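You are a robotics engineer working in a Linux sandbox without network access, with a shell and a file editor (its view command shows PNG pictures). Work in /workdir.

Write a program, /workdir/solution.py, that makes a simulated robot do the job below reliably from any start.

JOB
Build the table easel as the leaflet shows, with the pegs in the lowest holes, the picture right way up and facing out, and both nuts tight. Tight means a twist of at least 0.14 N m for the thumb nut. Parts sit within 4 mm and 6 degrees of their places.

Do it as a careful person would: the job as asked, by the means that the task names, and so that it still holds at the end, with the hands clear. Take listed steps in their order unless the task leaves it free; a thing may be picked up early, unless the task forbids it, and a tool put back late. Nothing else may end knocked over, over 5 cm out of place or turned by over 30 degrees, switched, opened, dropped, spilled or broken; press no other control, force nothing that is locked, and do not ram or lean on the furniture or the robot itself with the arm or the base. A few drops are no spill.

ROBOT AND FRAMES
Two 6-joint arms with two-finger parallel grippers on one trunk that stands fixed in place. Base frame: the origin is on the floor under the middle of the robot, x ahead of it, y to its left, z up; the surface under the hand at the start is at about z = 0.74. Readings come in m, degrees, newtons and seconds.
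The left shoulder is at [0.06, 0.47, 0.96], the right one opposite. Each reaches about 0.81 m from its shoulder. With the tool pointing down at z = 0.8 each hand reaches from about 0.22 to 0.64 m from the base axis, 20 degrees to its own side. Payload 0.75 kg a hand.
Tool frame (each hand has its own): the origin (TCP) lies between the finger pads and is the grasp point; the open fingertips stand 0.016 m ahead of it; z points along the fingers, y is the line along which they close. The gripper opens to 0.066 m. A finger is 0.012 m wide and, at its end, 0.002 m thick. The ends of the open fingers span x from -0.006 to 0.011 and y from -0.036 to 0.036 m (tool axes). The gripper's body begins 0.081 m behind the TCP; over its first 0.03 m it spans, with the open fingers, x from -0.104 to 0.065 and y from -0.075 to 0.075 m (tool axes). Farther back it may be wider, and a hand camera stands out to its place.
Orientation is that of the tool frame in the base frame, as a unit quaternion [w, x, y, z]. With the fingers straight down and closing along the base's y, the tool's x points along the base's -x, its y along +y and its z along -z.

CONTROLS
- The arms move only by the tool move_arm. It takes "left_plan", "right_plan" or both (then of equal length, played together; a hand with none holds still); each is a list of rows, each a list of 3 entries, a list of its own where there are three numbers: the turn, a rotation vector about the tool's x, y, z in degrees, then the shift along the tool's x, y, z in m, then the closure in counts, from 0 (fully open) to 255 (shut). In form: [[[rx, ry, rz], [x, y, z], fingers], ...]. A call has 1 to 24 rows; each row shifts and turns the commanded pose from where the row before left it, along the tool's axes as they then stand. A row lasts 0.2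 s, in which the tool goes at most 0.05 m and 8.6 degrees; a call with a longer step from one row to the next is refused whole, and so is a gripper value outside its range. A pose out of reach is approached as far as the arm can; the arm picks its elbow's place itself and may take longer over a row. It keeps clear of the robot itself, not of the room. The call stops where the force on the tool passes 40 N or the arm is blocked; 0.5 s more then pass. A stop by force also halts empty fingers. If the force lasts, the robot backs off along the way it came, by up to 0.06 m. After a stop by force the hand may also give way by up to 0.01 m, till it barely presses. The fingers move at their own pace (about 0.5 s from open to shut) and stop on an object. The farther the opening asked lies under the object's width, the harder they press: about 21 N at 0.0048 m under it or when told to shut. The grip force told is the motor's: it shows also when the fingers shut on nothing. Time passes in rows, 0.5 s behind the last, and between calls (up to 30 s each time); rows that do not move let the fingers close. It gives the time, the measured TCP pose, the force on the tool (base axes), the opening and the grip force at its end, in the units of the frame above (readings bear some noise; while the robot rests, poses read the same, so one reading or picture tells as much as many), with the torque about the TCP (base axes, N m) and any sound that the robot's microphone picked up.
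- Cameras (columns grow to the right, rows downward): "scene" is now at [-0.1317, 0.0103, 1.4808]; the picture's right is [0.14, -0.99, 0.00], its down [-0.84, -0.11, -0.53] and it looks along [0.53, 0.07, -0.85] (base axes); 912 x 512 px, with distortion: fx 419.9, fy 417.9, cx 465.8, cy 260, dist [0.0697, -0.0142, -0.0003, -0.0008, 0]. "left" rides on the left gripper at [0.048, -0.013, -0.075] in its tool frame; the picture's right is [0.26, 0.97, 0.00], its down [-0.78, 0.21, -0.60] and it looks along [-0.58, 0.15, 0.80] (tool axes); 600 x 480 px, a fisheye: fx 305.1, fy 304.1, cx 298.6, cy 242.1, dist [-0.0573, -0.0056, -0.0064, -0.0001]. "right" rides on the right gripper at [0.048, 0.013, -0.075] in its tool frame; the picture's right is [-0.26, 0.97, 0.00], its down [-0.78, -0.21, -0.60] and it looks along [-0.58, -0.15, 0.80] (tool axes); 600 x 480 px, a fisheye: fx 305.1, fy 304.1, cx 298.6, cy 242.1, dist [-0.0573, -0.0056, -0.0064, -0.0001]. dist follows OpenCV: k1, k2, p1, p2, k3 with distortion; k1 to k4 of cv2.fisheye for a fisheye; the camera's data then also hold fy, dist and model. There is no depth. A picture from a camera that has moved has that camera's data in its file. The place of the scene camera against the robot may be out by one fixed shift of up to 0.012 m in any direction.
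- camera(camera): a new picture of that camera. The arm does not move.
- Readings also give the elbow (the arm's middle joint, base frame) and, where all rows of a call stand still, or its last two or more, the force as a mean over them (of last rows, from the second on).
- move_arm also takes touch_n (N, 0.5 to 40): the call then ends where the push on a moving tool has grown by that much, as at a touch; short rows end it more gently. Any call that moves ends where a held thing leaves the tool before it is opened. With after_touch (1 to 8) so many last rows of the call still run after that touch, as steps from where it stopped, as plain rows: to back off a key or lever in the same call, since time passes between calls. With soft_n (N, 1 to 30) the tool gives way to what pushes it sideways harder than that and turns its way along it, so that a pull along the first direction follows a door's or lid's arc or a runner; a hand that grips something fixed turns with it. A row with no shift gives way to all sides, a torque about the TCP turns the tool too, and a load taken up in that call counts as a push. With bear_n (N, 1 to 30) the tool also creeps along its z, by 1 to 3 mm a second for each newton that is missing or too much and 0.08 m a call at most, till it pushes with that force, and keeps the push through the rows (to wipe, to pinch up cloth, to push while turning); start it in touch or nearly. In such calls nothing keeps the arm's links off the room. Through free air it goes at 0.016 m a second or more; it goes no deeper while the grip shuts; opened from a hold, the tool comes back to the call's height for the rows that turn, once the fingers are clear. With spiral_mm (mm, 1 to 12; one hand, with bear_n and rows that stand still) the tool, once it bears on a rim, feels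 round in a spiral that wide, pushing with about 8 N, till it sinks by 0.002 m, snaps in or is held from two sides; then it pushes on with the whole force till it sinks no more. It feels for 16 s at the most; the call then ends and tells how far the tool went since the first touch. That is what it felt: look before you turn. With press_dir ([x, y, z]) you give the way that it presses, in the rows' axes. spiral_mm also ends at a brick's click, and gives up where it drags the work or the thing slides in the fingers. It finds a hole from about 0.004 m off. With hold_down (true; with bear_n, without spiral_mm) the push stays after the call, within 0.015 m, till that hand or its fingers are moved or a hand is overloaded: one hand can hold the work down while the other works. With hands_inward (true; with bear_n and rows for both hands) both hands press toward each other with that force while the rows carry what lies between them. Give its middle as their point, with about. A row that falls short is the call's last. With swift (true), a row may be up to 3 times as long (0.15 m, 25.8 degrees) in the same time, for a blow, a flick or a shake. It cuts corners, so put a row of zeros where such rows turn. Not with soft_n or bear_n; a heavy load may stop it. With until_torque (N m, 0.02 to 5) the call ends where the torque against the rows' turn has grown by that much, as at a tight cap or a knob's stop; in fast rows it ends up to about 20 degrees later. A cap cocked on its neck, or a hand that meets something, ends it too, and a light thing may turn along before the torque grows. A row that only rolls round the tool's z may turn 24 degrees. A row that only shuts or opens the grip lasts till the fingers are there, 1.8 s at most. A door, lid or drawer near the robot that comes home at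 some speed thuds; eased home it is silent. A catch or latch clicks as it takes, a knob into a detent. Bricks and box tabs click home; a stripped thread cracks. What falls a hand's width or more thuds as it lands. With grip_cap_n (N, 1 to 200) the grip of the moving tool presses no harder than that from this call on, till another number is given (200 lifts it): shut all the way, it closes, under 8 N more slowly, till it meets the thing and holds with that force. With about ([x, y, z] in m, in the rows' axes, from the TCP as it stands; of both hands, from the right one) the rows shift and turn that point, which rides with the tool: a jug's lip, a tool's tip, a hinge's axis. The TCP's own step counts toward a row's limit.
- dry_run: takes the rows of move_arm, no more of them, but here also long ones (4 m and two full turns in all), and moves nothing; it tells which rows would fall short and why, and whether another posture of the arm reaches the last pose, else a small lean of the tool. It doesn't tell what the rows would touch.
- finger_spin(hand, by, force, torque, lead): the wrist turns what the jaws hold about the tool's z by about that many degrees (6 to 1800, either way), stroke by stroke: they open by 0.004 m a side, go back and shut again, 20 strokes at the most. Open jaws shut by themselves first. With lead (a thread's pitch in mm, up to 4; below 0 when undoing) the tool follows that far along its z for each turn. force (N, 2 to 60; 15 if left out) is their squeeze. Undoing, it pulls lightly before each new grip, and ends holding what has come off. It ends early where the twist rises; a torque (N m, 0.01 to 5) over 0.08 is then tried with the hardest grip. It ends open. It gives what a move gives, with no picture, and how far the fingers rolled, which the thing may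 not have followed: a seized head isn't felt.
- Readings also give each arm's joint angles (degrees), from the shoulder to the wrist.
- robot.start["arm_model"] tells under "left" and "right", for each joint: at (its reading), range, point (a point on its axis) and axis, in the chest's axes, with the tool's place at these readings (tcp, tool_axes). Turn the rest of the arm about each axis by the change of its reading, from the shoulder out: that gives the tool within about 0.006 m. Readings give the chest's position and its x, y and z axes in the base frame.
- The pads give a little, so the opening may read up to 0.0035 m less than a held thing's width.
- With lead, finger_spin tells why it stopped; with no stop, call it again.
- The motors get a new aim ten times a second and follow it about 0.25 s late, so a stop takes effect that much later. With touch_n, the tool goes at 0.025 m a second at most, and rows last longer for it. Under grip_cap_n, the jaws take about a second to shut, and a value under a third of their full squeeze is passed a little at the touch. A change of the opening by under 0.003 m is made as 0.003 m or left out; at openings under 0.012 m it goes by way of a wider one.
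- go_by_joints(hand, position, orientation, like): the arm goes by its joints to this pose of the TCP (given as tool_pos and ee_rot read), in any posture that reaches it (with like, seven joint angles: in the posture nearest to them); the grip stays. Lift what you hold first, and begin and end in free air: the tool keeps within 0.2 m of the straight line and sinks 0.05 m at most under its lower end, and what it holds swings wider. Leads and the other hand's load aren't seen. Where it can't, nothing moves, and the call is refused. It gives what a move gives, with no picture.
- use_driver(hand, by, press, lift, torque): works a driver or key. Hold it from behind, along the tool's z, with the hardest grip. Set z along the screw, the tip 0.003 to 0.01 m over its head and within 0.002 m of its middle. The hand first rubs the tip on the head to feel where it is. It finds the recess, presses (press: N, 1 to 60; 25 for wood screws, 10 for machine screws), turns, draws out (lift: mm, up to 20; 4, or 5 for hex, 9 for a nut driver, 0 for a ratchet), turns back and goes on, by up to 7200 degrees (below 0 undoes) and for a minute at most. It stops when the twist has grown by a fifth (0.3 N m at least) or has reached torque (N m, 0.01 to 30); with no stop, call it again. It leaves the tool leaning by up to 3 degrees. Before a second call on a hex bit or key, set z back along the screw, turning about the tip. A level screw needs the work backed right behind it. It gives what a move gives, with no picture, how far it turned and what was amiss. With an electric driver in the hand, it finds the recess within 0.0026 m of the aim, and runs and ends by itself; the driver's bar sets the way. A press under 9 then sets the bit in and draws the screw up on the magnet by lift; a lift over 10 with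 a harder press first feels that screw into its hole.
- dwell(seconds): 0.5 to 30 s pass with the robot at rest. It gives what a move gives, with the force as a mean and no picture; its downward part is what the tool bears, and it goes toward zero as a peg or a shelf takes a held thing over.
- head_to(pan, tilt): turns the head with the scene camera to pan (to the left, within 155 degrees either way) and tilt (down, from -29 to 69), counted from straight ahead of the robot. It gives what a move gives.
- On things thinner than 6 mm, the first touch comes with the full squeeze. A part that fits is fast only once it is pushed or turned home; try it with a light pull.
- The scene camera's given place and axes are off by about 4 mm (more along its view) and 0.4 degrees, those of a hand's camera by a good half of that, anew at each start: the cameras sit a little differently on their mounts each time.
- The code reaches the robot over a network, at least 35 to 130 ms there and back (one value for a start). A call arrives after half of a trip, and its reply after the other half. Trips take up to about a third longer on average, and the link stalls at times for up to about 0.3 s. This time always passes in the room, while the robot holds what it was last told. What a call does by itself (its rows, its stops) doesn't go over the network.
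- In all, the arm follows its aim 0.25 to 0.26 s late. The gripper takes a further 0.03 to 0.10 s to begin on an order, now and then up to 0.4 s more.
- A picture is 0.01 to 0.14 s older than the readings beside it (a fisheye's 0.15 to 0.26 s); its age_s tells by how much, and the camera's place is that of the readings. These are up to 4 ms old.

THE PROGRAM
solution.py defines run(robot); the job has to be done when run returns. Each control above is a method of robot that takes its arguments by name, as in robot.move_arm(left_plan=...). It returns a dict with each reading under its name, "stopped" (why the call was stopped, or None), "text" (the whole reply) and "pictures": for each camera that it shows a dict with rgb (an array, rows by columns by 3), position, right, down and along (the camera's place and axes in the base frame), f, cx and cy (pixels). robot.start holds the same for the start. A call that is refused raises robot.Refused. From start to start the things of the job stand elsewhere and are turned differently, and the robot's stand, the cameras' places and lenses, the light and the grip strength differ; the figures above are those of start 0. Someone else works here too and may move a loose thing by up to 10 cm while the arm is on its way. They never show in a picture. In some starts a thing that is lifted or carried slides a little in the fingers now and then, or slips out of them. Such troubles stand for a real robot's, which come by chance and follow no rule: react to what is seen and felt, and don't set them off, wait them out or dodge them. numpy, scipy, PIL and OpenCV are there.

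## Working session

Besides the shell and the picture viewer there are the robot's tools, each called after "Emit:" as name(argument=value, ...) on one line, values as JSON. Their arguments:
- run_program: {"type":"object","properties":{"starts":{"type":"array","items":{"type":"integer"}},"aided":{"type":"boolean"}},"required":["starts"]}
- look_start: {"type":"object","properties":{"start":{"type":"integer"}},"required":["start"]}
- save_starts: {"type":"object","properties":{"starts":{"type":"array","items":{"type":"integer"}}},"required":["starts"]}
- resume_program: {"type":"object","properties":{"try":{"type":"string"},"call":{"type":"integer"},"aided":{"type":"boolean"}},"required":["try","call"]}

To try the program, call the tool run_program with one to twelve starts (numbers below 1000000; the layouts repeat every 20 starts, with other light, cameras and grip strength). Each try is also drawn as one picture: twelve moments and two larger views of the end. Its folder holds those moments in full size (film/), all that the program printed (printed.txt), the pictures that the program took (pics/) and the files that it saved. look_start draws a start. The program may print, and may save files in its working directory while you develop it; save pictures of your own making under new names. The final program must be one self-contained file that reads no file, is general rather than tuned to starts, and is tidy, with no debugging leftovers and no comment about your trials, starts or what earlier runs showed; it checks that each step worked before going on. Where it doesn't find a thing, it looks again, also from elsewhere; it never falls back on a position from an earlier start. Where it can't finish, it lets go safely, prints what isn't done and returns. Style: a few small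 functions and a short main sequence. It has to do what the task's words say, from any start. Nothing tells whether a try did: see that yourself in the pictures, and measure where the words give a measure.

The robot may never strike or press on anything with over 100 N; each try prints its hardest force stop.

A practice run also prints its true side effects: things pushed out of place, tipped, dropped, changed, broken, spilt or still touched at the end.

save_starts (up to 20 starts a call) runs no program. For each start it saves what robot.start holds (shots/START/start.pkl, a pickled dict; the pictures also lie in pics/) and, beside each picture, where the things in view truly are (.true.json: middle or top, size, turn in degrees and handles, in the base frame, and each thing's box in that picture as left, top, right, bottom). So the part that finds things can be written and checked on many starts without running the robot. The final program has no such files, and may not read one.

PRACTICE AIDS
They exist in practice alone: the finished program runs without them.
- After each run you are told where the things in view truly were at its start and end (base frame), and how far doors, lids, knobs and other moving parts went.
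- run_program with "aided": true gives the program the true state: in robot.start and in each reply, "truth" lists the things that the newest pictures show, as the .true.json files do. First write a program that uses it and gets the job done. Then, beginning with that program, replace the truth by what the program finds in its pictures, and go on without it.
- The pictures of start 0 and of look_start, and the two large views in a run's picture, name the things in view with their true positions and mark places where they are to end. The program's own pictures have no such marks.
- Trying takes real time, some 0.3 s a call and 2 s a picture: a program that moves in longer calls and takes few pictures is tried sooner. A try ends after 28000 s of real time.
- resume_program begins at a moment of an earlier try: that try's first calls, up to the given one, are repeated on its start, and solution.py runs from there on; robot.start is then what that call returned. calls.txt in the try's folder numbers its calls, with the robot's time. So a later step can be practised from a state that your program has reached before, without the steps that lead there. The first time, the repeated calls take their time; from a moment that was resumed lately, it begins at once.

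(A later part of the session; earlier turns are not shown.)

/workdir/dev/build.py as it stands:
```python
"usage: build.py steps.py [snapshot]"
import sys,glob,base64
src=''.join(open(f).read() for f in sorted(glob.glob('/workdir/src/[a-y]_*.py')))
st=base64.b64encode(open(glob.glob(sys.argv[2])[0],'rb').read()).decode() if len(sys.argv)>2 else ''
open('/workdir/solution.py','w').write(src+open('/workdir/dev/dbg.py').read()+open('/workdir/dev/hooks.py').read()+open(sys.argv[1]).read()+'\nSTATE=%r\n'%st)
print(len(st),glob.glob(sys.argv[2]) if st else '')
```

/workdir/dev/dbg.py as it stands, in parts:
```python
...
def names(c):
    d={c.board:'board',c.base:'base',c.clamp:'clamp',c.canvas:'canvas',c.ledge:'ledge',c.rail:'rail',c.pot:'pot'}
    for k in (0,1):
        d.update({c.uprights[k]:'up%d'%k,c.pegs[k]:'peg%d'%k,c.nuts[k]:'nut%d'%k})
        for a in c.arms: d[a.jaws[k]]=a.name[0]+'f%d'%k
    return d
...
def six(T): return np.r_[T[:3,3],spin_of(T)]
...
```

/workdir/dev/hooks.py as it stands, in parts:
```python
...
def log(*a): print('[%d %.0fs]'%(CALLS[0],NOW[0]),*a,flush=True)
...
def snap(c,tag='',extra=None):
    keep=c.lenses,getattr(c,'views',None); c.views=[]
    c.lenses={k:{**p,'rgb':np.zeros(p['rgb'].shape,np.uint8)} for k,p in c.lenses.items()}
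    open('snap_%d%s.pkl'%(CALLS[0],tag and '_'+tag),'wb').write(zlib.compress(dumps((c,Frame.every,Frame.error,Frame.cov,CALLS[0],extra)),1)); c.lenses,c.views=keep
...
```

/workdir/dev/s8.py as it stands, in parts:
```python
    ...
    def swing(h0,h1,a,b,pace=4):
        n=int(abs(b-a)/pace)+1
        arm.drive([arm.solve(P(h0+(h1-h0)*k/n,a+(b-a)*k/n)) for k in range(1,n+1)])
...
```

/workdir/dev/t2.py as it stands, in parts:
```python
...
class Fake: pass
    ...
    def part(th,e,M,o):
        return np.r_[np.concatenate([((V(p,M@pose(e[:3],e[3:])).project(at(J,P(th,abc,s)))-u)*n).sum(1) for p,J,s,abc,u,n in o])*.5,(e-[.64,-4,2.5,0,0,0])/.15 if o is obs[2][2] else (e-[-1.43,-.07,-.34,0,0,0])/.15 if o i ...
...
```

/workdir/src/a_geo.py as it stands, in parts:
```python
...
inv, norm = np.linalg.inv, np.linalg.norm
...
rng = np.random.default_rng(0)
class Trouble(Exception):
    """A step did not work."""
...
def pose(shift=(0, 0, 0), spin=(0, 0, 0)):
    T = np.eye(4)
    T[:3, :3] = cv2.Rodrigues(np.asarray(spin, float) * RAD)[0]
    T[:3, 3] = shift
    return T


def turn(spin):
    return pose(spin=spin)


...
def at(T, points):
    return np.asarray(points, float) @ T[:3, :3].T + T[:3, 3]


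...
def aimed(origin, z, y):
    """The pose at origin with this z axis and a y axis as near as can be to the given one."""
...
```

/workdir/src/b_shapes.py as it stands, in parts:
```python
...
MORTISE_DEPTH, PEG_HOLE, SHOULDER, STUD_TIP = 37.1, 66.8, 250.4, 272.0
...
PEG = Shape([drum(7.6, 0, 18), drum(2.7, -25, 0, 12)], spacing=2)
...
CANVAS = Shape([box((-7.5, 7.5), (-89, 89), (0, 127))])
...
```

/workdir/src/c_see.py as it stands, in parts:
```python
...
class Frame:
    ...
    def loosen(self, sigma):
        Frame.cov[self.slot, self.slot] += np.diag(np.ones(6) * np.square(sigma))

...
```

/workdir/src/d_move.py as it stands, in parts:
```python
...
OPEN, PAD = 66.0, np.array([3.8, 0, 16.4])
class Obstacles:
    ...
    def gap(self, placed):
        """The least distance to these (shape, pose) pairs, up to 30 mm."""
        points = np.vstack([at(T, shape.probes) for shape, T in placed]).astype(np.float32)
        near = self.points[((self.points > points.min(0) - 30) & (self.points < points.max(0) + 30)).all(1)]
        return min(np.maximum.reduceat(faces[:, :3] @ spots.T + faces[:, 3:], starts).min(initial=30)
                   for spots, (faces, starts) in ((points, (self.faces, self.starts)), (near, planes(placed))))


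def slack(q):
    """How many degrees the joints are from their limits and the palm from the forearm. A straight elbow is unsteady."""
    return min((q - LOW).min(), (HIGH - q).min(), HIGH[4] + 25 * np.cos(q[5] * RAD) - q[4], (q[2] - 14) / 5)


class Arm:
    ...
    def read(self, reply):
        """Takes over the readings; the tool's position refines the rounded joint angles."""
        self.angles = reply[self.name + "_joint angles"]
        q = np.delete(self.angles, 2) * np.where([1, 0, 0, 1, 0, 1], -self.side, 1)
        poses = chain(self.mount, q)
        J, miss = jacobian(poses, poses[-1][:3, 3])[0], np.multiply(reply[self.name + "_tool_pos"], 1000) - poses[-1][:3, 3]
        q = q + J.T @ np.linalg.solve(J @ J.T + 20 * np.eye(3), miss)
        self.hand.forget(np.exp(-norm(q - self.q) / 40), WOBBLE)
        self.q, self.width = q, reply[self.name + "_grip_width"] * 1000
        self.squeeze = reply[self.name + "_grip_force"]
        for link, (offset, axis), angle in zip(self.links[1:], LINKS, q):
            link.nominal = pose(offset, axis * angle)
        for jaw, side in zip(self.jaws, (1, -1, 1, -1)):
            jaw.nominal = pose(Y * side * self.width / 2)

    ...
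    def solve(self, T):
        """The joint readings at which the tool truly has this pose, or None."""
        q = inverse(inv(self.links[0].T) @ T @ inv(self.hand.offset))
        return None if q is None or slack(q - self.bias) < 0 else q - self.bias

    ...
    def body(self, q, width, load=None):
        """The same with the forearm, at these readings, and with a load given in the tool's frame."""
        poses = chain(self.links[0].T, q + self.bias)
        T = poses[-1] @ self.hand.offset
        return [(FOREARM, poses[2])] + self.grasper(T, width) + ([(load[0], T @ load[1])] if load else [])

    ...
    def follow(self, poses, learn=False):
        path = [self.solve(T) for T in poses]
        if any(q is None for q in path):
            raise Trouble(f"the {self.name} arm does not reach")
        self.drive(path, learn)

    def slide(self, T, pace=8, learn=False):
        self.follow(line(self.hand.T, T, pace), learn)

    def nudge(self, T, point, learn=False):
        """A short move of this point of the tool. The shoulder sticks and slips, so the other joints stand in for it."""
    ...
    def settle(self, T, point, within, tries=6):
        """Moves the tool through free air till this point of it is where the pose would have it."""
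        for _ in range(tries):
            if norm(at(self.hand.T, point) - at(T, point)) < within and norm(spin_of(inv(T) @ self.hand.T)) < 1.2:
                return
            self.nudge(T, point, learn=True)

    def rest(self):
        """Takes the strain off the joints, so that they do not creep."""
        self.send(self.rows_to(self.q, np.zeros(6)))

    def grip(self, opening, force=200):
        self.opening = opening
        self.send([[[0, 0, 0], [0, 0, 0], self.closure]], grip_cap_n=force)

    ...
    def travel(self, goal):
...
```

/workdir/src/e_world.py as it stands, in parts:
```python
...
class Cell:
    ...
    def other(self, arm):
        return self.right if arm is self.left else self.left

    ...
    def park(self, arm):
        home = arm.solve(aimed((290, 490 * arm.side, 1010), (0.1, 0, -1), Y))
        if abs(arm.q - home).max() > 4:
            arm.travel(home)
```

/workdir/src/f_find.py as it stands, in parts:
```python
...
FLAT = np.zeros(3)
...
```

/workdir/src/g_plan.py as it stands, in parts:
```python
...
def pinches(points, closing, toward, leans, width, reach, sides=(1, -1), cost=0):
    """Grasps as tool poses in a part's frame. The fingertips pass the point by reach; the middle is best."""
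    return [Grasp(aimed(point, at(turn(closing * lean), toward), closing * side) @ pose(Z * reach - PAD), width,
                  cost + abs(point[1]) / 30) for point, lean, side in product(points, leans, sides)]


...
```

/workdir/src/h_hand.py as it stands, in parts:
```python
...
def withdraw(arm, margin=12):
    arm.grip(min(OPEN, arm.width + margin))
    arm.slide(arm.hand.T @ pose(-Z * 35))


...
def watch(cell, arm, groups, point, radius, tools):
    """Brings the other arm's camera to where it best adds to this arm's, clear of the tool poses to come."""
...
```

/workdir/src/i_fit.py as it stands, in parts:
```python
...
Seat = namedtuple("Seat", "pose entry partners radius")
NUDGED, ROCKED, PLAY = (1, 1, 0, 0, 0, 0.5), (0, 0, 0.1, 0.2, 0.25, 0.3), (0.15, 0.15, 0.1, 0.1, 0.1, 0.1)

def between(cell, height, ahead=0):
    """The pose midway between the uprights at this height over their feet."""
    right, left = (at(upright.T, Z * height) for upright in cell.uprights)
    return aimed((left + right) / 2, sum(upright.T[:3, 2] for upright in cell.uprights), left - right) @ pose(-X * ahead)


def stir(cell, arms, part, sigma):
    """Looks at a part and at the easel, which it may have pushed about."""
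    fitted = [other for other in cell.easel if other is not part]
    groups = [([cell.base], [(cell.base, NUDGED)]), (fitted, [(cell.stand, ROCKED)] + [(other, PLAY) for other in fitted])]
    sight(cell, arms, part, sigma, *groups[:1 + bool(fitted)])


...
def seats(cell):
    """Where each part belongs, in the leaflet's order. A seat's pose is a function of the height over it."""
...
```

```bash
cd /workdir; python - <<'E'
p='src/i_fit.py'; s=open(p).read()
s=s.replace("NUDGED, ROCKED, PLAY = (1, 1, 0, 0, 0, 0.5), (0, 0, 0.1, 0.2, 0.25, 0.3), (0.15, 0.15, 0.1, 0.1, 0.1, 0.1)",
"NUDGED, ROCKED, PLAY = (1, 1, 0, 0, 0, 0.5), (0, 0, 0.05, 0.2, 0.25, 0.3), (0.15, 0.15, 0.1, 0.1, 0.1, 0.1)\nCREEP = {PEG: (0.05, 0.05, 0.5, 0.3, 0.3, 0), CANVAS: (0.15, 0.4, 0.1, 0.1, 0.1, 0.1)}")
s=s.replace("[(other, PLAY) for other in fitted]","[(other, CREEP.get(other.shape, PLAY)) for other in fitted]")
open(p,'w').write(s)
open('src/j_nut.py','w').write('''

# ---------------------------------------------------------------- truing up

def shove(cell, part, point, way, left):
    """Pushes at this point of a part with shut fingertips, as long as left() tells of over 1 mm to go."""
    others, everything, options = cell.obstacles(None, part), cell.obstacles(None), []
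    for arm, _ in product(cell.arms, range(400)):
        T = aimed(point, rng.normal(way, 0.4), rng.normal(size=3)) @ pose(-PAD)
        postures = [arm.solve(part.T @ pose(way * distance) @ T) for distance in (-30, -5, left() + 2)]
        if T[:3, 2] @ way > 0.6 and all(q is not None for q in postures):
            bodies = [arm.body(q, 0) for q in postures]
            room = min(everything.gap(bodies[0]) / 3, everything.gap(bodies[1]), others.gap(bodies[2]), others.gap(bodies[2][:3]) / 4)
            options.append((min(room, *(slack(q) / 2 for q in postures)), arm, T))
    room, arm, T = max(options, key=lambda option: option[0], default=(0, None, None))
    log('shove',names(cell)[part],left(),room,arm and (arm.name,T[:3,2]))
    if room < 0.5:
        raise Trouble("a part cannot be pushed to its place")

    def tool(distance):
        return part.T @ pose(way * distance) @ T

    cell.park(cell.other(arm))
    arm.grip(0)
    arm.travel(arm.solve(tool(-30)))
    watch(cell, arm, [[part]], at(part.T, point), 45, [tool(-30), tool(0)])
    stir(cell, cell.arms, part, 0.5)
    arm.slide(tool(-5))
    for _ in range(6):
        if left() > 1:
            arm.settle(tool(-3), PAD, 1.5)
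            arm.nudge(tool(min(left(), 6) + 1.5 * (part.shape is PEG)), PAD)
            stir(cell, cell.arms, part, 0.5 + 1.5 * np.r_[abs(way), FLAT])
            log('  left',left(),'base',six(inv(cell.board.T)@cell.base.T)[[0,1,5]])
    arm.slide(tool(-30))


def offset(cell, part):
    """A part's pose in the frame of its seat."""
    return inv(seats(cell)[part].pose(0)) @ part.T


def true_up(cell):
    """Pushes back the pegs and the canvas, which creep when the easel is rocked."""
    for peg in cell.pegs:
        if offset(cell, peg)[2, 3] > 2.2:
            shove(cell, peg, (-3, 0, 18), -Z, lambda: offset(cell, peg)[2, 3] - 0.3)
    side = np.sign(offset(cell, cell.canvas)[1, 3])
    if offset(cell, cell.canvas)[1, 3] * side > 2:
        shove(cell, cell.canvas, (0, 89 * side, 35), -Y * side, lambda: offset(cell, cell.canvas)[1, 3] * side)


# ---------------------------------------------------------------- tightening

TWISTS = pinches([Z * 12], Y, -Z, range(24, 73, 6), 27.5, 5.5)


def widest_swing(cell, nut):
    """The arm that can swing farthest round the nut, and its tool poses in the nut's frame, clockwise."""
    obstacles, swings = cell.obstacles(None, nut), []

    def free(arm, T):
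        postures = [arm.solve(nut.T @ pose(Z * height) @ T) for height in (4, -7)]
        return all(q is not None and slack(q) > 4.5 for q in postures) and obstacles.gap(arm.body(postures[1], 42)[:3]) > 8

    for arm, grasp in product(cell.arms, TWISTS):
        flagged = [(free(arm, T), T) for T in (turn(-Z * angle) @ grasp.T for angle in range(0, 360, 5))]
        swings += [(arm, [T for _, T in run][:37]) for ok, run in groupby(flagged * 2, key=lambda f: f[0]) if ok]
    return max(swings, key=lambda swing: len(swing[1]), default=(None, []))


def stroke(cell, arm, nut, swing, force, arms):
    """Grips the nut, turns it through the swing, lets go and swings back. Gives the twist that was read at the end."""
    stir(cell, arms, nut, (0.3, 0.3, 0.3, 0.1, 0.1, 0))
    arm.settle(nut.T @ swing[0], PAD, 1.5)
    e0=(inv(nut.T)@arm.hand.T@inv(swing[0]))[:3,3]
    arm.rest()
    arm.grip(0, force)
    w=arm.width
    arm.follow([nut.T @ T for T in swing[1:]])
    twist = arm.torque @ nut.T[:3, 2]
    log('stroke',force,'w %.1f %.1f'%(w,arm.width),'err',e0,(inv(nut.T)@arm.hand.T@inv(swing[-1]))[:3,3],'twist %.2f'%twist,arm.squeeze)
    arm.rest()
    arm.grip(42)
    arm.follow([nut.T @ T for T in swing[-2::-1]])
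    return twist
''')
p='src/d_move.py'; s=open(p).read()
s=s.replace('''self.squeeze = reply[self.name + "_grip_force"]''','''self.squeeze, self.torque = reply[self.name + "_grip_force"], reply[self.name + "_wrist_torque"]''')
open(p,'w').write(s)
E
cat > dev/s10.py <<'E'
def offs(c): return 'pegs %.1f %.1f'%tuple(offset(c,p)[2,3] for p in c.pegs),'canvas',six(offset(c,c.canvas))[:3],'base',six(inv(c.board.T)@c.base.T)[[0,1,5]]
def steps(cell):
    c=cell; arm,nut=cell.left,cell.nuts[1]; swing,=c.extra
    for p in c.pegs: p.loosen((0,0,4,0,0,0))
    watch(c,arm,[c.pegs[:1],c.pegs[1:],[c.canvas]],between(c,PEG_HOLE,20)[:3,3],100,[nut.T@T for T in swing[::3]])
    for f in (12,12,16,16,200):
        stroke(c,arm,nut,swing,f,c.arms); log(offset(c,nut)[:3,3],*offs(c))
    stir(c,c.arms,nut,.3); log(offset(c,nut)[:3,3],*offs(c))
    withdraw(arm,0); snap(c,'tight')
    true_up(c); log(*offs(c)); snap(c,'true')
E
cd dev;  python build.py s10.py '../runs/022_start5/snap_1208_k20.pkl'
```

```text
464688 ['../runs/022_start5/snap_1208_k20.pkl']
```

Emit:
resume_program(try="022_start5", call=1208)

```text
start 5: the program ran to its end; ended at 1901 s after 74 calls; force stops 0; side effects: none; picture: runs/023_start5/film.png
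truly, at the start (base frame, m): easel upright middle [0.478, 0.115, 0.769], turned -90.0 degrees; ledge peg middle [0.528, 0.293, 0.777], turned -90.0 degrees; easel upright middle [0.478, 0.165, 0.769], turned -90.0 degrees; ledge peg middle [0.528, 0.237, 0.777], turned -90.0 degrees; canvas ledge middle [0.393, -0.315, 0.761], turned -90.0 degrees; flower canvas middle [0.614, -0.315, 0.812], turned -90.0 degrees; canvas clamp bar middle [0.477, -0.315, 0.762], turned -90.0 degrees; easel head rail middle [0.549, -0.315, 0.764], turned -90.0 degrees; blue dipper pot middle [0.563, 0.367, 0.768], turned 116.0 degrees; thumb nut middle [0.361, 0.212, 0.756], turned 100.0 degrees; thumb nut middle [0.472, 0.294, 0.756], turned -156.0 degrees; easel base middle [0.519, -0.05, 0.776], turned -90.0 degrees; easel work board middle [0.489, -0.05, 0.764], turned -90.0 degrees
truly, at the end (base frame, m): easel upright middle [0.554, -0.108, 0.897], turned -90.0 degrees; ledge peg middle [0.539, 0.012, 0.83], turned -65.0 degrees; easel upright middle [0.556, 0.012, 0.897], turned 90.0 degrees; ledge peg middle [0.529, -0.107, 0.83], turned -89.0 degrees; canvas ledge middle [0.538, -0.048, 0.85], turned -91.0 degrees; flower canvas middle [0.542, -0.05, 0.917], turned -91.0 degrees; canvas clamp bar middle [0.56, -0.048, 0.982], turned -91.0 degrees; easel head rail middle [0.574, -0.049, 1.016], turned 89.0 degrees; blue dipper pot middle [0.444, -0.048, 0.779], turned 99.0 degrees; thumb nut middle [0.361, 0.212, 0.756], turned 100.0 degrees; thumb nut middle [0.576, 0.012, 1.029], turned 138.0 degrees; easel base middle [0.523, -0.048, 0.776], turned -90.0 degrees; easel work board middle [0.489, -0.05, 0.764], turned -90.0 degrees; blue tray middle [0.749, -0.235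, 0.752], turned -90.0 degrees; easel leaflet middle [0.827, 0.133, 0.873], turned -102.0 degrees
[1216 1813s] look ['l', 'r'] base 0.82 easel 0.88 nut1 0.82
[1223 1824s] stroke 12 w 25.5 25.5 err [ 0.12  0.72 -1.01] [-3.07 -2.71 -4.62] twist 0.28 10.1
[1226 1830s] [0.67 0.02 0.09] pegs -1.8 -0.1 canvas [ 3.74 -0.36 -0.67] base [34.58 -0.71 -0.52]
[1230 1831s] look ['l', 'r'] base 0.82 easel 0.89 nut1 0.79
[1237 1842s] stroke 12 w 26.2 26.2 err [-0.    0.06 -1.29] [-1.   -2.22 -2.5 ] twist 0.37 12.1
[1240 1847s] [ 0.85 -0.06  0.11] pegs -1.6 0.1 canvas [ 3.9  -0.17 -0.86] base [34.53 -0.72 -0.49]
[1244 1849s] look ['l', 'r'] base 0.85 easel 0.89 nut1 0.82
[1250 1858s] stroke 16 w 25.8 25.5 err [-0.79 -0.36 -0.82] [-0.9  -2.42 -1.45] twist 0.24 13.3
[1253 1864s] [ 0.8 -0.   0.1] pegs -1.3 0.3 canvas [ 3.9   0.14 -1.03] base [34.56 -0.72 -0.61]
[1257 1866s] look ['l', 'r'] base 0.85 easel 0.87 nut1 0.89
[1262 1874s] stroke 16 w 25.8 25.1 err [-0.01  0.44 -1.21] [-1.98 -2.63 -2.43] twist 0.26 12.7
[1265 1880s] [ 0.83 -0.01  0.1 ] pegs -1.4 0.2 canvas [ 4.04  0.06 -1.24] base [34.4  -0.6  -0.58]
[1269 1882s] look ['l', 'r'] base 0.81 easel 0.89 nut1 0.88
[1273 1889s] stroke 200 w 25.8 23.2 err [ 1.1   0.36 -0.34] [-3.52 -4.51 -0.19] twist 0.46 21.1
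[1276 1895s] [ 0.92 -0.02  0.24] pegs -1.4 0.4 canvas [ 4.13  0.16 -1.31] base [34.52 -0.59 -0.52]
[1280 1897s] look ['l', 'r'] base 0.79 easel 0.88 nut1 0.91
[1280 1897s] [0.5  0.04 0.19] pegs -0.9 0.6 canvas [ 3.91  0.12 -1.39] base [33.96  2.14 -0.41]
[1282 1901s] pegs -0.9 0.6 canvas [ 3.91  0.12 -1.39] base [33.96  2.14 -0.41]
```

```bash
cd /workdir; cat runs/023_start5/printed.txt | cut -c1-220 | head -130; ls -l --time-style=full-iso runs/023_start5/*.jpg | cut -c30-
```

```text
[1216 1813s] look ['l', 'r'] base 0.82 easel 0.88 nut1 0.82
[1223 1824s] stroke 12 w 25.5 25.5 err [ 0.12  0.72 -1.01] [-3.07 -2.71 -4.62] twist 0.28 10.1
[1226 1830s] [0.67 0.02 0.09] pegs -1.8 -0.1 canvas [ 3.74 -0.36 -0.67] base [34.58 -0.71 -0.52]
[1230 1831s] look ['l', 'r'] base 0.82 easel 0.89 nut1 0.79
[1237 1842s] stroke 12 w 26.2 26.2 err [-0.    0.06 -1.29] [-1.   -2.22 -2.5 ] twist 0.37 12.1
[1240 1847s] [ 0.85 -0.06  0.11] pegs -1.6 0.1 canvas [ 3.9  -0.17 -0.86] base [34.53 -0.72 -0.49]
[1244 1849s] look ['l', 'r'] base 0.85 easel 0.89 nut1 0.82
[1250 1858s] stroke 16 w 25.8 25.5 err [-0.79 -0.36 -0.82] [-0.9  -2.42 -1.45] twist 0.24 13.3
[1253 1864s] [ 0.8 -0.   0.1] pegs -1.3 0.3 canvas [ 3.9   0.14 -1.03] base [34.56 -0.72 -0.61]
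[1257 1866s] look ['l', 'r'] base 0.85 easel 0.87 nut1 0.89
[1262 1874s] stroke 16 w 25.8 25.1 err [-0.01  0.44 -1.21] [-1.98 -2.63 -2.43] twist 0.26 12.7
[1265 1880s] [ 0.83 -0.01  0.1 ] pegs -1.4 0.2 canvas [ 4.04  0.06 -1.24] base [34.4  -0.6  -0.58]
[1269 1882s] look ['l', 'r'] base 0.81 easel 0.89 nut1 0.88
[1273 1889s] stroke 200 w 25.8 23.2 err [ 1.1   0.36 -0.34] [-3.52 -4.51 -0.19] twist 0.46 21.1
[1276 1895s] [ 0.92 -0.02  0.24] pegs -1.4 0.4 canvas [ 4.13  0.16 -1.31] base [34.52 -0.59 -0.52]
[1280 1897s] look ['l', 'r'] base 0.79 easel 0.88 nut1 0.91
[1280 1897s] [0.5  0.04 0.19] pegs -0.9 0.6 canvas [ 3.91  0.12 -1.39] base [33.96  2.14 -0.41]
[1282 1901s] pegs -0.9 0.6 canvas [ 3.91  0.12 -1.39] base [33.96  2.14 -0.41]
14 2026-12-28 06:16:34.797444342 +0000 runs/023_start5/look_1216.jpg
61 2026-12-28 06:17:09.448421228 +0000 runs/023_start5/look_1230.jpg
27 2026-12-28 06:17:45.867076018 +0000 runs/023_start5/look_1244.jpg
91 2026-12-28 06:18:22.538824082 +0000 runs/023_start5/look_1257.jpg
75 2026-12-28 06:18:55.333574657 +0000 runs/023_start5/look_1269.jpg
35 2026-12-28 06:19:25.671552549 +0000 runs/023_start5/look_1280.jpg
```

```bash
cd /workdir; ls; ls dev; wc -l src/*.py; cat src/a_geo.py src/b_shapes.py
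```

```text
dev
layouts.txt
pics
runs
shots
solution.py
src
start0
v
base.py
build.py
cal.pkl
cal.py
cal2.pkl
cal2.py
cal3.py
cal_0.5.pkl
cal_1.5.pkl
cal_1.pkl
cal_2.2.pkl
dbg.py
f1.py
f2.py
f3.py
f4.py
f5.py
g1.py
g2.py
g3.py
hooks.py
k2.pkl
k2.py
k3.py
k4.py
kcal.py
kin.py
l1.py
l2.py
l3.py
lib.py
m1.py
m2.py
mv.py
p1.py
p2.py
p3.py
s1.py
s10.py
s2.py
s3.py
s4.py
s5.py
s6.py
s7.py
s8.py
s9.py
t1.py
t2.py
tools.py
vis0.py
x1.py
x2.py
x3.py
x4.py
x5.py
x6.py
x7.py
  101 src/a_geo.py
   95 src/b_shapes.py
  225 src/c_see.py
  224 src/d_move.py
   82 src/e_world.py
  107 src/f_find.py
   99 src/g_plan.py
   78 src/h_hand.py
  150 src/i_fit.py
   86 src/j_nut.py
 1247 total
"""Builds the table easel with two arms.

Lengths are in mm and angles in degrees. Every part, link and camera is a Frame whose pose is
refined by matching its model's edges to the pictures; this also calibrates the arms.
"""
from collections import namedtuple
from contextlib import suppress
from functools import cached_property
from itertools import groupby, product

import cv2
import numpy as np
from scipy.spatial import ConvexHull
from scipy.spatial.transform import Rotation

inv, norm = np.linalg.inv, np.linalg.norm
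X, Y, Z = np.eye(3)
RAD = np.pi / 180
rng = np.random.default_rng(0)


class Trouble(Exception):
    """A step did not work."""


# ---------------------------------------------------------------- geometry

def pose(shift=(0, 0, 0), spin=(0, 0, 0)):
    T = np.eye(4)
    T[:3, :3] = cv2.Rodrigues(np.asarray(spin, float) * RAD)[0]
    T[:3, 3] = shift
    return T


def turn(spin):
    return pose(spin=spin)


def spin_of(T):
    return Rotation.from_matrix(T[:3, :3]).as_rotvec() / RAD


def at(T, points):
    return np.asarray(points, float) @ T[:3, :3].T + T[:3, 3]


def unit(v):
    return v / norm(v, axis=-1, keepdims=True)


def aimed(origin, z, y):
    """The pose at origin with this z axis and a y axis as near as can be to the given one."""
    T = pose(origin)
    z = unit(np.asarray(z, float))
    x = unit(np.cross(y, z))
    T[:3, :3] = np.c_[x, np.cross(z, x), z]
    return T


def line(A, B, pace):
    """Poses on the straight way from A to B, at most pace mm (or half as many degrees) apart."""
    spin, shift = spin_of(inv(A) @ B), B[:3, 3] - A[:3, 3]
    n = int(max(norm(shift), 2 * norm(spin)) / pace) + 1
    return [pose(shift * k / n) @ A @ turn(spin * k / n) for k in range(1, n + 1)]


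# ---------------------------------------------------------------- kinematics

LINKS = [((0, 0, 0), Z), ((0, 0, 0), Y), ((59.55, 0, 300), Y), ((0, 0, 300), Z), ((0, 0, 0), Y), ((0, 0, 199.7), Z)]
LOW, HIGH = np.array([[-120, -60, 8, -168, 10, -168], [120, 66, 150, 168, 121, 168]], float)


def chain(shoulder, q):
    """The poses of an arm's six links; the last is the tool."""
    poses = [shoulder]
    for (offset, axis), angle in zip(LINKS, q):
        poses.append(poses[-1] @ pose(offset, axis * angle))
    return poses[1:]


def jacobian(poses, point):
    """How a point of the tool shifts, and how the tool turns, with each joint."""
    axes = np.array([T[:3, :3] @ axis for T, (_, axis) in zip(poses, LINKS)])
    return np.cross(axes, [point - T[:3, 3] for T in poses]).T * RAD, axes.T


def inverse(T):
    """Joint angles (elbow up, wrist unflipped) for a tool pose in the shoulder's frame, or None."""
    (upper, _), (fore, _), (hand, _) = LINKS[2], LINKS[3], LINKS[5]
    wrist, a, b = T[:3, 3] - hand[2] * T[:3, 2], norm(upper), fore[2]
    cosine = (wrist @ wrist - a * a - b * b) / (2 * a * b)
    if abs(cosine) > 1:
        return None
    bend, crank = np.arccos(cosine), np.arctan2(upper[0], upper[2])
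    lean = np.arctan2(np.hypot(*wrist[:2]), wrist[2]) - np.arctan2(b * np.sin(bend), a + b * cosine)
    q = np.array([np.arctan2(wrist[1], wrist[0]), lean - crank, bend + crank]) / RAD
    R = (turn(Z * q[0]) @ turn(Y * (q[1] + q[2]))).T @ T
    wrist = np.arctan2([R[1, 2], np.hypot(R[0, 2], R[1, 2]), R[2, 1]], [R[0, 2], R[2, 2], -R[2, 0]])
    return np.r_[q, wrist / RAD]


# ---------------------------------------------------------------- shapes

def box(x, y, z):
    return np.array(list(product(x, y, z)), float)


def ring(radius, z, n=24):
    angle = (np.arange(n) + 0.5) * 2 * np.pi / n
    return np.c_[radius * np.cos(angle), radius * np.sin(angle), np.full(n, z)]


def drum(radius, z0, z1, n=24):
    return np.vstack([ring(radius, z0, n), ring(radius, z1, n)])


def square(side, z):
    return ring(side / 2 ** 0.5, z, 4)


def pair(points, y=60):
    return [points + Y * y, points - Y * y]


class Shape:
    """Convex solids and the outlines of their holes, sampled along the edges."""

    def __init__(self, solids, holes=(), spacing=3.0):
        self.solids, edges = [], []
        for corners in solids:
            hull = ConvexHull(corners)
            self.solids.append(np.unique(hull.equations.round(4), axis=0))
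            for f, g in ((f, g) for f, row in enumerate(hull.neighbors) for g in row if g > f):
                ends = corners[np.intersect1d(hull.simplices[f], hull.simplices[g])]
                if hull.equations[f, :3] @ hull.equations[g, :3] < 0.999:
                    edges.append((*ends, *hull.equations[[f, g], :3], 0))
        for rim in holes:
            normal = unit(np.cross(rim[1] - rim[0], rim[2] - rim[1]))
            edges += [(a, b, normal, normal, 1) for a, b in zip(rim, np.roll(rim, 1, 0))]
        samples = []
        for a, b, left, right, hole in edges:
            n = max(1, round(norm(b - a) * (1 + hole) / spacing))
            samples += [(a + (b - a) * (k + 0.5) / n, unit(b - a), left, right, X * hole) for k in range(n)]
        self.points, self.along, self.left, self.right, hole = np.array(samples).transpose(1, 0, 2)
        self.hole = hole[:, 0] > 0
        self.rounded = ((self.left * self.right).sum(1) > 0.8) & ~self.hole
        self.bare = sum((self.points @ s[:, :3].T + s[:, 3]).max(1) < 0.2 for s in self.solids) == 1
        self.corners = np.vstack(solids)
        self.probes = np.vstack([self.points[::2], self.corners])
        self.middle = (self.corners.min(0) + self.corners.max(0)) / 2

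    def outline(self, eye):
        """Which samples lie on an edge that faces the eye."""
        sight = unit(eye - self.points)
        a, b = (sight * self.left).sum(1), (sight * self.right).sum(1)
        return self.bare & np.where(self.rounded, a * b < 0, np.maximum(a, b) > 0.02 + 0.23 * self.hole)


def finger(side, levels):
    """A piece of a finger from its cross sections (z, x range, y range)."""
    return np.vstack([box(x, np.multiply(y, side), [z]) for z, x, y in levels])


BEAM = pose((16.3, 0, 51.4), Y * 8)
MORTISE_DEPTH, PEG_HOLE, SHOULDER, STUD_TIP = 37.1, 66.8, 250.4, 272.0
BASE = Shape(pair(box((-115, 115), (-10, 10), (0, 29.3)), 100.2)
             + [box((-110, -50), (-90.2, 90.2), (2, 20.7)), box((85.6, 110), (-90.2, 90.2), (4.5, 23.4)),
                at(BEAM, box((-20, 20), (-90.2, 90.2), (-45.5, 0)))],
             [ring(23.4, 20.7) - X * 80] + [at(BEAM, rim) for rim in pair(square(16.9, 0))])
UPRIGHT = Shape([np.vstack([square(16, 0), square(16, 238.4), square(9.6, SHOULDER)]), drum(2.9, SHOULDER, STUD_TIP, 12)],
                [at(pose(Z * (PEG_HOLE + 25 * k), Y * face), ring(3.2, 8, 12)) for k in range(3) for face in (90, -90)])
PEG = Shape([drum(7.6, 0, 18), drum(2.7, -25, 0, 12)], spacing=2)
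LEDGE = Shape([box((-36.8, 16.2), (-105, 105), (0, 16)), box((-36.8, -30.4), (-105, 105), (16, 25))],
              pair(square(17.5, 16)) + pair(square(17.5, 0)[::-1]))
CLAMP = Shape([box((-33, 16), (-85, 85), (0, 13.5)), box((-33, -27), (-85, 85), (-6.5, 0))],
              pair(square(17.5, 13.5)) + pair(square(17.5, 0)[::-1]))
RAIL = Shape([box((-11, 11), (-80, 80), (0, 12))], pair(ring(4.2, 12, 12)) + pair(ring(4.2, 0, 12)[::-1]))
CANVAS = Shape([box((-7.5, 7.5), (-89, 89), (0, 127))])
NUT = Shape([drum(13.9, 5, 15), drum(8.1, 0, 5)], [ring(3.25, 15, 12), ring(3.25, 0, 12)[::-1]], spacing=2)
POT = Shape([np.vstack([ring(21.1, 0), ring(23.3, 46)])])
BOARD = Shape([box((-160, 160), (-400, 400), (-9, 0)), box((37, 53), (265, 365), (0.5, 40))]
              + [box((x - 6, x + 6), (145, 235), (0.5, 12)) for x in (60, -80)]
              + [box((x - 3.8, x + 3.8), (-325, -205), (0.5, 14)) for x in (112.3, 137.7)]
              + [rest - Y * 265 for rest in pair(box((45.7, 74.3), (-6, 6), (0.5, 9)), 35)], spacing=5)
TIP, KNUCKLE = (16.4, (-1.4, 9.1), (0, 0.6)), (-38, (-20.2, 19.7), (5.1, 25.3))
FINGERS = [Shape([finger(side, [TIP, KNUCKLE])]) for side in (1, -1)]
KNUCKLES = [Shape([finger(side, [KNUCKLE, (-46, (-24, 27), (5, 28)), (-60, (-26, 29), (6, 28))]),
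                   finger(side, [(-60, (-18, 20), (5.5, 26)), (-74, (-18, 20), (5.5, 26))])], spacing=8) for side in (1, -1)]
PALM = Shape([box((-24, 27), (-76, 76), (-106, -74)), drum(38, -232, -106, 8),
              np.vstack([box([-90], (-28, 28), [-91]), box([-108], (-28, 28), (-108, -125)),
                         box((-75, -25), (-28, 28), [-142]), box([-25], (-28, 28), [-106])])], spacing=10)
STALK = Shape([box((27, 64), (-11, 11), (-94, -68))], spacing=8)
UPPER_ARM = Shape([box((-30, 60), (-30, 30), (0, 320))], spacing=20)
FOREARM = Shape([box((-28, 28), (-32, 32), (0, 300))], spacing=15)
```

```bash
cd /workdir; cat src/c_see.py
```

```text
# ---------------------------------------------------------------- estimation

class Frame:
    """A pose relative to a parent. All frames share one vector of errors and its covariance."""
    every, error, cov = [], np.zeros(0), np.zeros((0, 0))

    def __init__(self, parent, nominal, sigma=0, shape=None):
        self.slot, self.shape = slice(len(Frame.error), len(Frame.error) + 6), shape
        Frame.every.append(self)
        Frame.error, Frame.cov = np.pad(Frame.error, (0, 6)), np.pad(Frame.cov, (0, 6))
        self.put(parent, nominal, sigma)

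    def put(self, parent, nominal, sigma):
        self.parent, self.nominal = parent, nominal
        self.forget(0, sigma)

    def lay(self, parent, nominal, sigma):
        """The same, with sigma along the parent's axes and about the shape's middle."""
        self.put(parent, nominal, 0)
        back, middle = nominal[:3, :3].T, self.shape.middle
        root = np.block([[back, np.cross(middle, back.T).T * RAD], [np.zeros((3, 3)), back]]) * sigma
        Frame.cov[self.slot, self.slot] = root @ root.T

    def forget(self, kept, sigma):
        """Keeps only this share of what is known about the frame's error."""
        Frame.error[self.slot] *= kept
        Frame.cov[self.slot] *= kept
        Frame.cov[:, self.slot] *= kept
        self.loosen(np.multiply(sigma, (1 - kept ** 2) ** 0.5))

    def loosen(self, sigma):
        Frame.cov[self.slot, self.slot] += np.diag(np.ones(6) * np.square(sigma))

    @property
    def offset(self):
        return pose(*Frame.error[self.slot].reshape(2, 3))

    @property
    def T(self):
        return (self.parent.T if self.parent else np.eye(4)) @ self.nominal @ self.offset

    def lever(self):
        """The frame's shift (at the world's origin) and spin for a unit of each error."""
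        lever = self.parent.lever() if self.parent else np.zeros((6, len(Frame.error)))
        R, origin = self.T[:3, :3], self.T[:3, 3]
        lever[:, self.slot] = np.block([[R, np.cross(origin, R.T).T * RAD], [np.zeros((3, 3)), R]])
        return lever


def planes(placed):
    """The faces of (shape, pose) pairs in the world, and where each solid's faces begin."""
    solids = [faces @ inv(T) for shape, T in placed for faces in shape.solids]
    return np.vstack(solids).astype(np.float32), np.cumsum([0] + [len(s) for s in solids[:-1]])


def hidden(points, eye, faces, starts):
    """Which points have a solid between them and the eye."""
    a = (faces @ np.r_[eye, 1] + 0.4)[:, None].astype(np.float32)
    b = faces[:, :3] @ points.T.astype(np.float32) + faces[:, 3:] + 0.4
    crossing = a / (a - b + 1e-9)
    enter = np.maximum.reduceat(np.where(a > 0, np.where(b < 0, crossing, 2), 0), starts)
    leave = np.minimum.reduceat(np.where((a <= 0) & (b > 0), crossing, 1), starts)
    return (enter < leave).any(0)


def camera_pose(picture):
    return aimed(np.multiply(picture["position"], 1000), picture["along"], picture["down"])


class View:
    """A picture, with the camera that took it and the robot's links that may block it."""

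    def __init__(self, picture, eye, blockers):
        self.picture, self.eye, self.blockers, self.fixed = picture, eye, blockers, None
        self.size, self.maps = np.array(picture["rgb"].shape[1::-1]), {}

    @cached_property
    def image(self):
        return cv2.GaussianBlur((self.picture["rgb"].astype(np.float32) / 255) ** 1.8, (0, 0), 0.7)

    def fix(self):
        """Keeps the view usable after the arms have moved."""
        self.fixed = self.eye.T, [(link.shape, link.T) for link in self.blockers]
        return self

    @property
    def T(self):
        return self.fixed[0] if self.fixed else self.eye.T

    def project(self, points):
        p, (x, y, z) = self.picture, np.moveaxis(at(inv(self.T), points), -1, 0)
        d, r = p["dist"], np.hypot(x, y) + 1e-9
        angle = np.minimum(np.arctan2(r, z), 1.3)
        if p.get("model") == "fisheye":
            scale = angle * np.polyval([*d[::-1], 1], angle ** 2) / r
        else:
            scale = np.tan(angle) * np.polyval([d[4], d[1], d[0], 1], np.tan(angle) ** 2) / r
        return np.stack([p["f"] * x * scale + p["cx"], p["fy"] * y * scale + p["cy"]], -1)

    def shows(self, points, others):
        """Which points are in the picture and not hidden by the robot or the other (shape, pose) pairs."""
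        pixels, T = self.project(points), self.T
        ok = ((pixels > 4) & (pixels < self.size - 5)).all(1) & (unit(points - T[:3, 3]) @ T[:3, 2] > 0.55)
        links = self.fixed[1] if self.fixed else [(link.shape, link.T) for link in self.blockers]
        ok[ok] = ~hidden(points[ok], T[:3, 3], *planes(links + others))
        return ok

    def edges(self, bodies, scene):
        """For each body in view, the indices of its visible edge samples."""
        others, found = [(body.shape, body.T) for body in scene], {}
        facing = [np.flatnonzero(body.shape.outline(at(inv(body.T), self.T[:3, 3]))) for body in bodies]
        shown = self.shows(np.vstack([at(b.T, b.shape.points[k]) for b, k in zip(bodies, facing)]), others)
        for body, k, ok in zip(bodies, facing, np.split(shown, np.cumsum([len(k) for k in facing]))):
            if ok.sum() > 4:
                found[body] = k[ok]
        return found

    def predict(self, body, k):
        """Pixels of edge samples, the edges' normals, and how the pixels move with the errors."""
        T = body.T
        points = at(T, body.shape.points[k])
        pixels = self.project(points)
        slope = np.stack([self.project(points + 0.01 * axis) - pixels for axis in (X, Y, Z)], 2) * 100
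        normals = unit(np.einsum("nij,nj->ni", slope, body.shape.along[k] @ T[:3, :3].T))[:, ::-1] * (1, -1)
        lever = body.lever() - (0 if self.fixed else self.eye.lever())
        return pixels, normals, np.concatenate([slope, np.cross(points[:, None], slope) * RAD], 2), lever

    def nearest_edges(self, pixels, normals, reach):
        """How far along each normal the nearest clear edge lies, and how clear it is (0 to 1)."""
        across, colours = np.arange(-reach - 1.5, reach + 2)[:, None] * normals[:, None], 0
        for aside in (-1.2, 0, 1.2):
            spots = ((pixels + aside * normals[:, ::-1] * (1, -1))[:, None] + across).astype(np.float32)
            colours = colours + cv2.remap(self.image, spots, None, cv2.INTER_LINEAR, borderMode=cv2.BORDER_REPLICATE) / 3
        rise = norm(np.diff(colours, axis=1), axis=2)
        a, b, c = rise[:, :-2], rise[:, 1:-1], rise[:, 2:]
        offset = np.arange(-reach, reach + 1) + np.clip(0.5 * (a - c) / np.minimum(a - 2 * b + c, -1e-6), -0.5, 0.5)
        contrast = b / (colours[:, 1:-2] + colours[:, 2:-1] + 0.01).mean(2) ** 0.45
        clear = np.where((b >= a) & (b > c) & (contrast > 0.013), contrast / (contrast + 0.045), 0)
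        best = np.arange(len(pixels)), (clear * np.exp(-(offset / reach) ** 2)).argmax(1)
        return offset[best], clear[best]

    def edge_strength(self, pixels, normals, blur):
        """How much stronger the edges across these normals are at these pixels than around them."""
        if blur not in self.maps:
            gx, gy = (cv2.Sobel(self.image ** 0.6, -1, *order) / 8 for order in ((1, 0), (0, 1)))
            rises = [norm(gx * np.cos(a) + gy * np.sin(a), axis=2) for a in np.arange(8, dtype=np.float32) * np.pi / 8]
            smooth = [cv2.GaussianBlur(rise / (rise + 0.03), (0, 0), blur) for rise in rises]
            self.maps[blur] = np.stack([m - cv2.blur(m, (int(5 * blur) * 2 + 1,) * 2) for m in smooth])
        direction = np.rint(np.arctan2(normals[..., 1], normals[..., 0]) / np.pi * 8).astype(int) % 8
        u, v = np.moveaxis(np.rint(pixels).astype(int).clip(0, self.size - 1), -1, 0)
        return self.maps[blur][direction, v, u]


def search(views, bodies, scene):
    """Sets the errors to the random draw that best lays the bodies' edges on those in the pictures."""
    prior, basis = Frame.error.copy(), None
    for blur in (6, 3.5, 2, 1.2, 1.2):
        samples = []
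        for view in views:
            found = view.edges(bodies, scene)
            share = 350 / len(views) / max(1, sum(map(len, found.values())))
            for body, k in found.items():
                pixels, normals, slope, lever = view.predict(body, rng.permutation(k)[:int(len(k) * share) + 1])
                samples.append((view, pixels, normals, slope @ lever))
        if not samples:
            return
        if basis is None:
            variance, axes = np.linalg.eigh(Frame.cov)
            root, motion = axes * np.sqrt(variance.clip(0)), np.vstack([s[3] for s in samples])
            _, spread, axes = np.linalg.svd(np.vstack(motion @ root) / len(motion) ** 0.5, full_matrices=False)
            if spread[0] < 1.2:
                return
            basis, spread = root @ axes[spread > 0.4].T, spread[spread > 0.4]
            draws, best = np.zeros((1, len(spread))), 0
        if blur > 2 and blur > spread[0]:
            continue
        jitter = 1.1 if len(draws) == 1 else np.minimum(0.4, 1.3 * blur / spread) * rng.uniform(0.2, 1, (2000, 1))
        noise = rng.normal(size=(8000 if len(draws) == 1 else 2000, len(spread))) * jitter
        draws = np.vstack([draws, draws[rng.integers(len(draws), size=len(noise))] + noise])
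        score = sum(view.edge_strength(pixels + np.tensordot(draws - best, motion @ basis, (1, 2)), normals, blur).sum(1)
                    for view, pixels, normals, motion in samples)
        draws = draws[np.argsort(0.004 * score.max() * (draws ** 2).sum(1) - score)[:20]]
        best = draws[0]
        Frame.error = prior + basis @ best


def fit(views, bodies, scene):
    """Updates all frames from the pictures. Gives each body's share of matched edges and their number."""
    prior = Frame.error.copy()
    search(views, bodies, scene)
    for reach in (4, 3, 2, 2):
        info, pull, tally = 0 * Frame.cov, 0 * prior, {body: np.zeros(2) for body in bodies}
        for view in views:
            for body, k in view.edges(bodies, scene).items():
                pixels, normals, slope, lever = view.predict(body, k)
                miss, clear = view.nearest_edges(pixels, normals, reach)
                matched = (abs(miss) < reach / 2) & (clear > 0)
                tally[body] += matched.sum(), len(k)
                weight = clear / (1 + (3 * miss / reach) ** 2) * (matched.mean() > 0.3)
                weight *= min(1, 30 / (weight.sum() + 1e-9)) / (reach / 4) ** 2
                rows = np.einsum("ni,nij->nj", normals, slope)
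                info += lever.T @ (rows.T * weight @ rows) @ lever
                pull += lever.T @ (rows.T @ (weight * miss))
        cov = np.linalg.solve(np.eye(len(prior)) + Frame.cov @ info, Frame.cov)
        Frame.error = prior + cov @ (pull + info @ (Frame.error - prior))
    Frame.cov = (cov + cov.T) / 2
    return {body: (hits / max(n, 1), n) for body, (hits, n) in tally.items()}


def refit(views, bodies, scene, doubts):
    """Fits bodies whose frames may have moved by these sigmas, or by some times more. Gives their matched share."""
    start, results = (Frame.error.copy(), Frame.cov.copy()), []
    for scale in (1, 3, 8):
        Frame.error, Frame.cov = map(np.copy, start)
        for frame, sigma in doubts:
            frame.loosen(np.multiply(sigma, scale))
        shares, counts = np.transpose(list(fit(views, bodies, scene).values()))
        share = (shares @ counts + 6) / (counts.sum() + 10)
        results.append((share - 0.04 * len(results), share, Frame.error, Frame.cov))
        if share > 0.72 or not doubts:
            break
    _, share, Frame.error, Frame.cov = max(results, key=lambda result: result[0])
    return share
```

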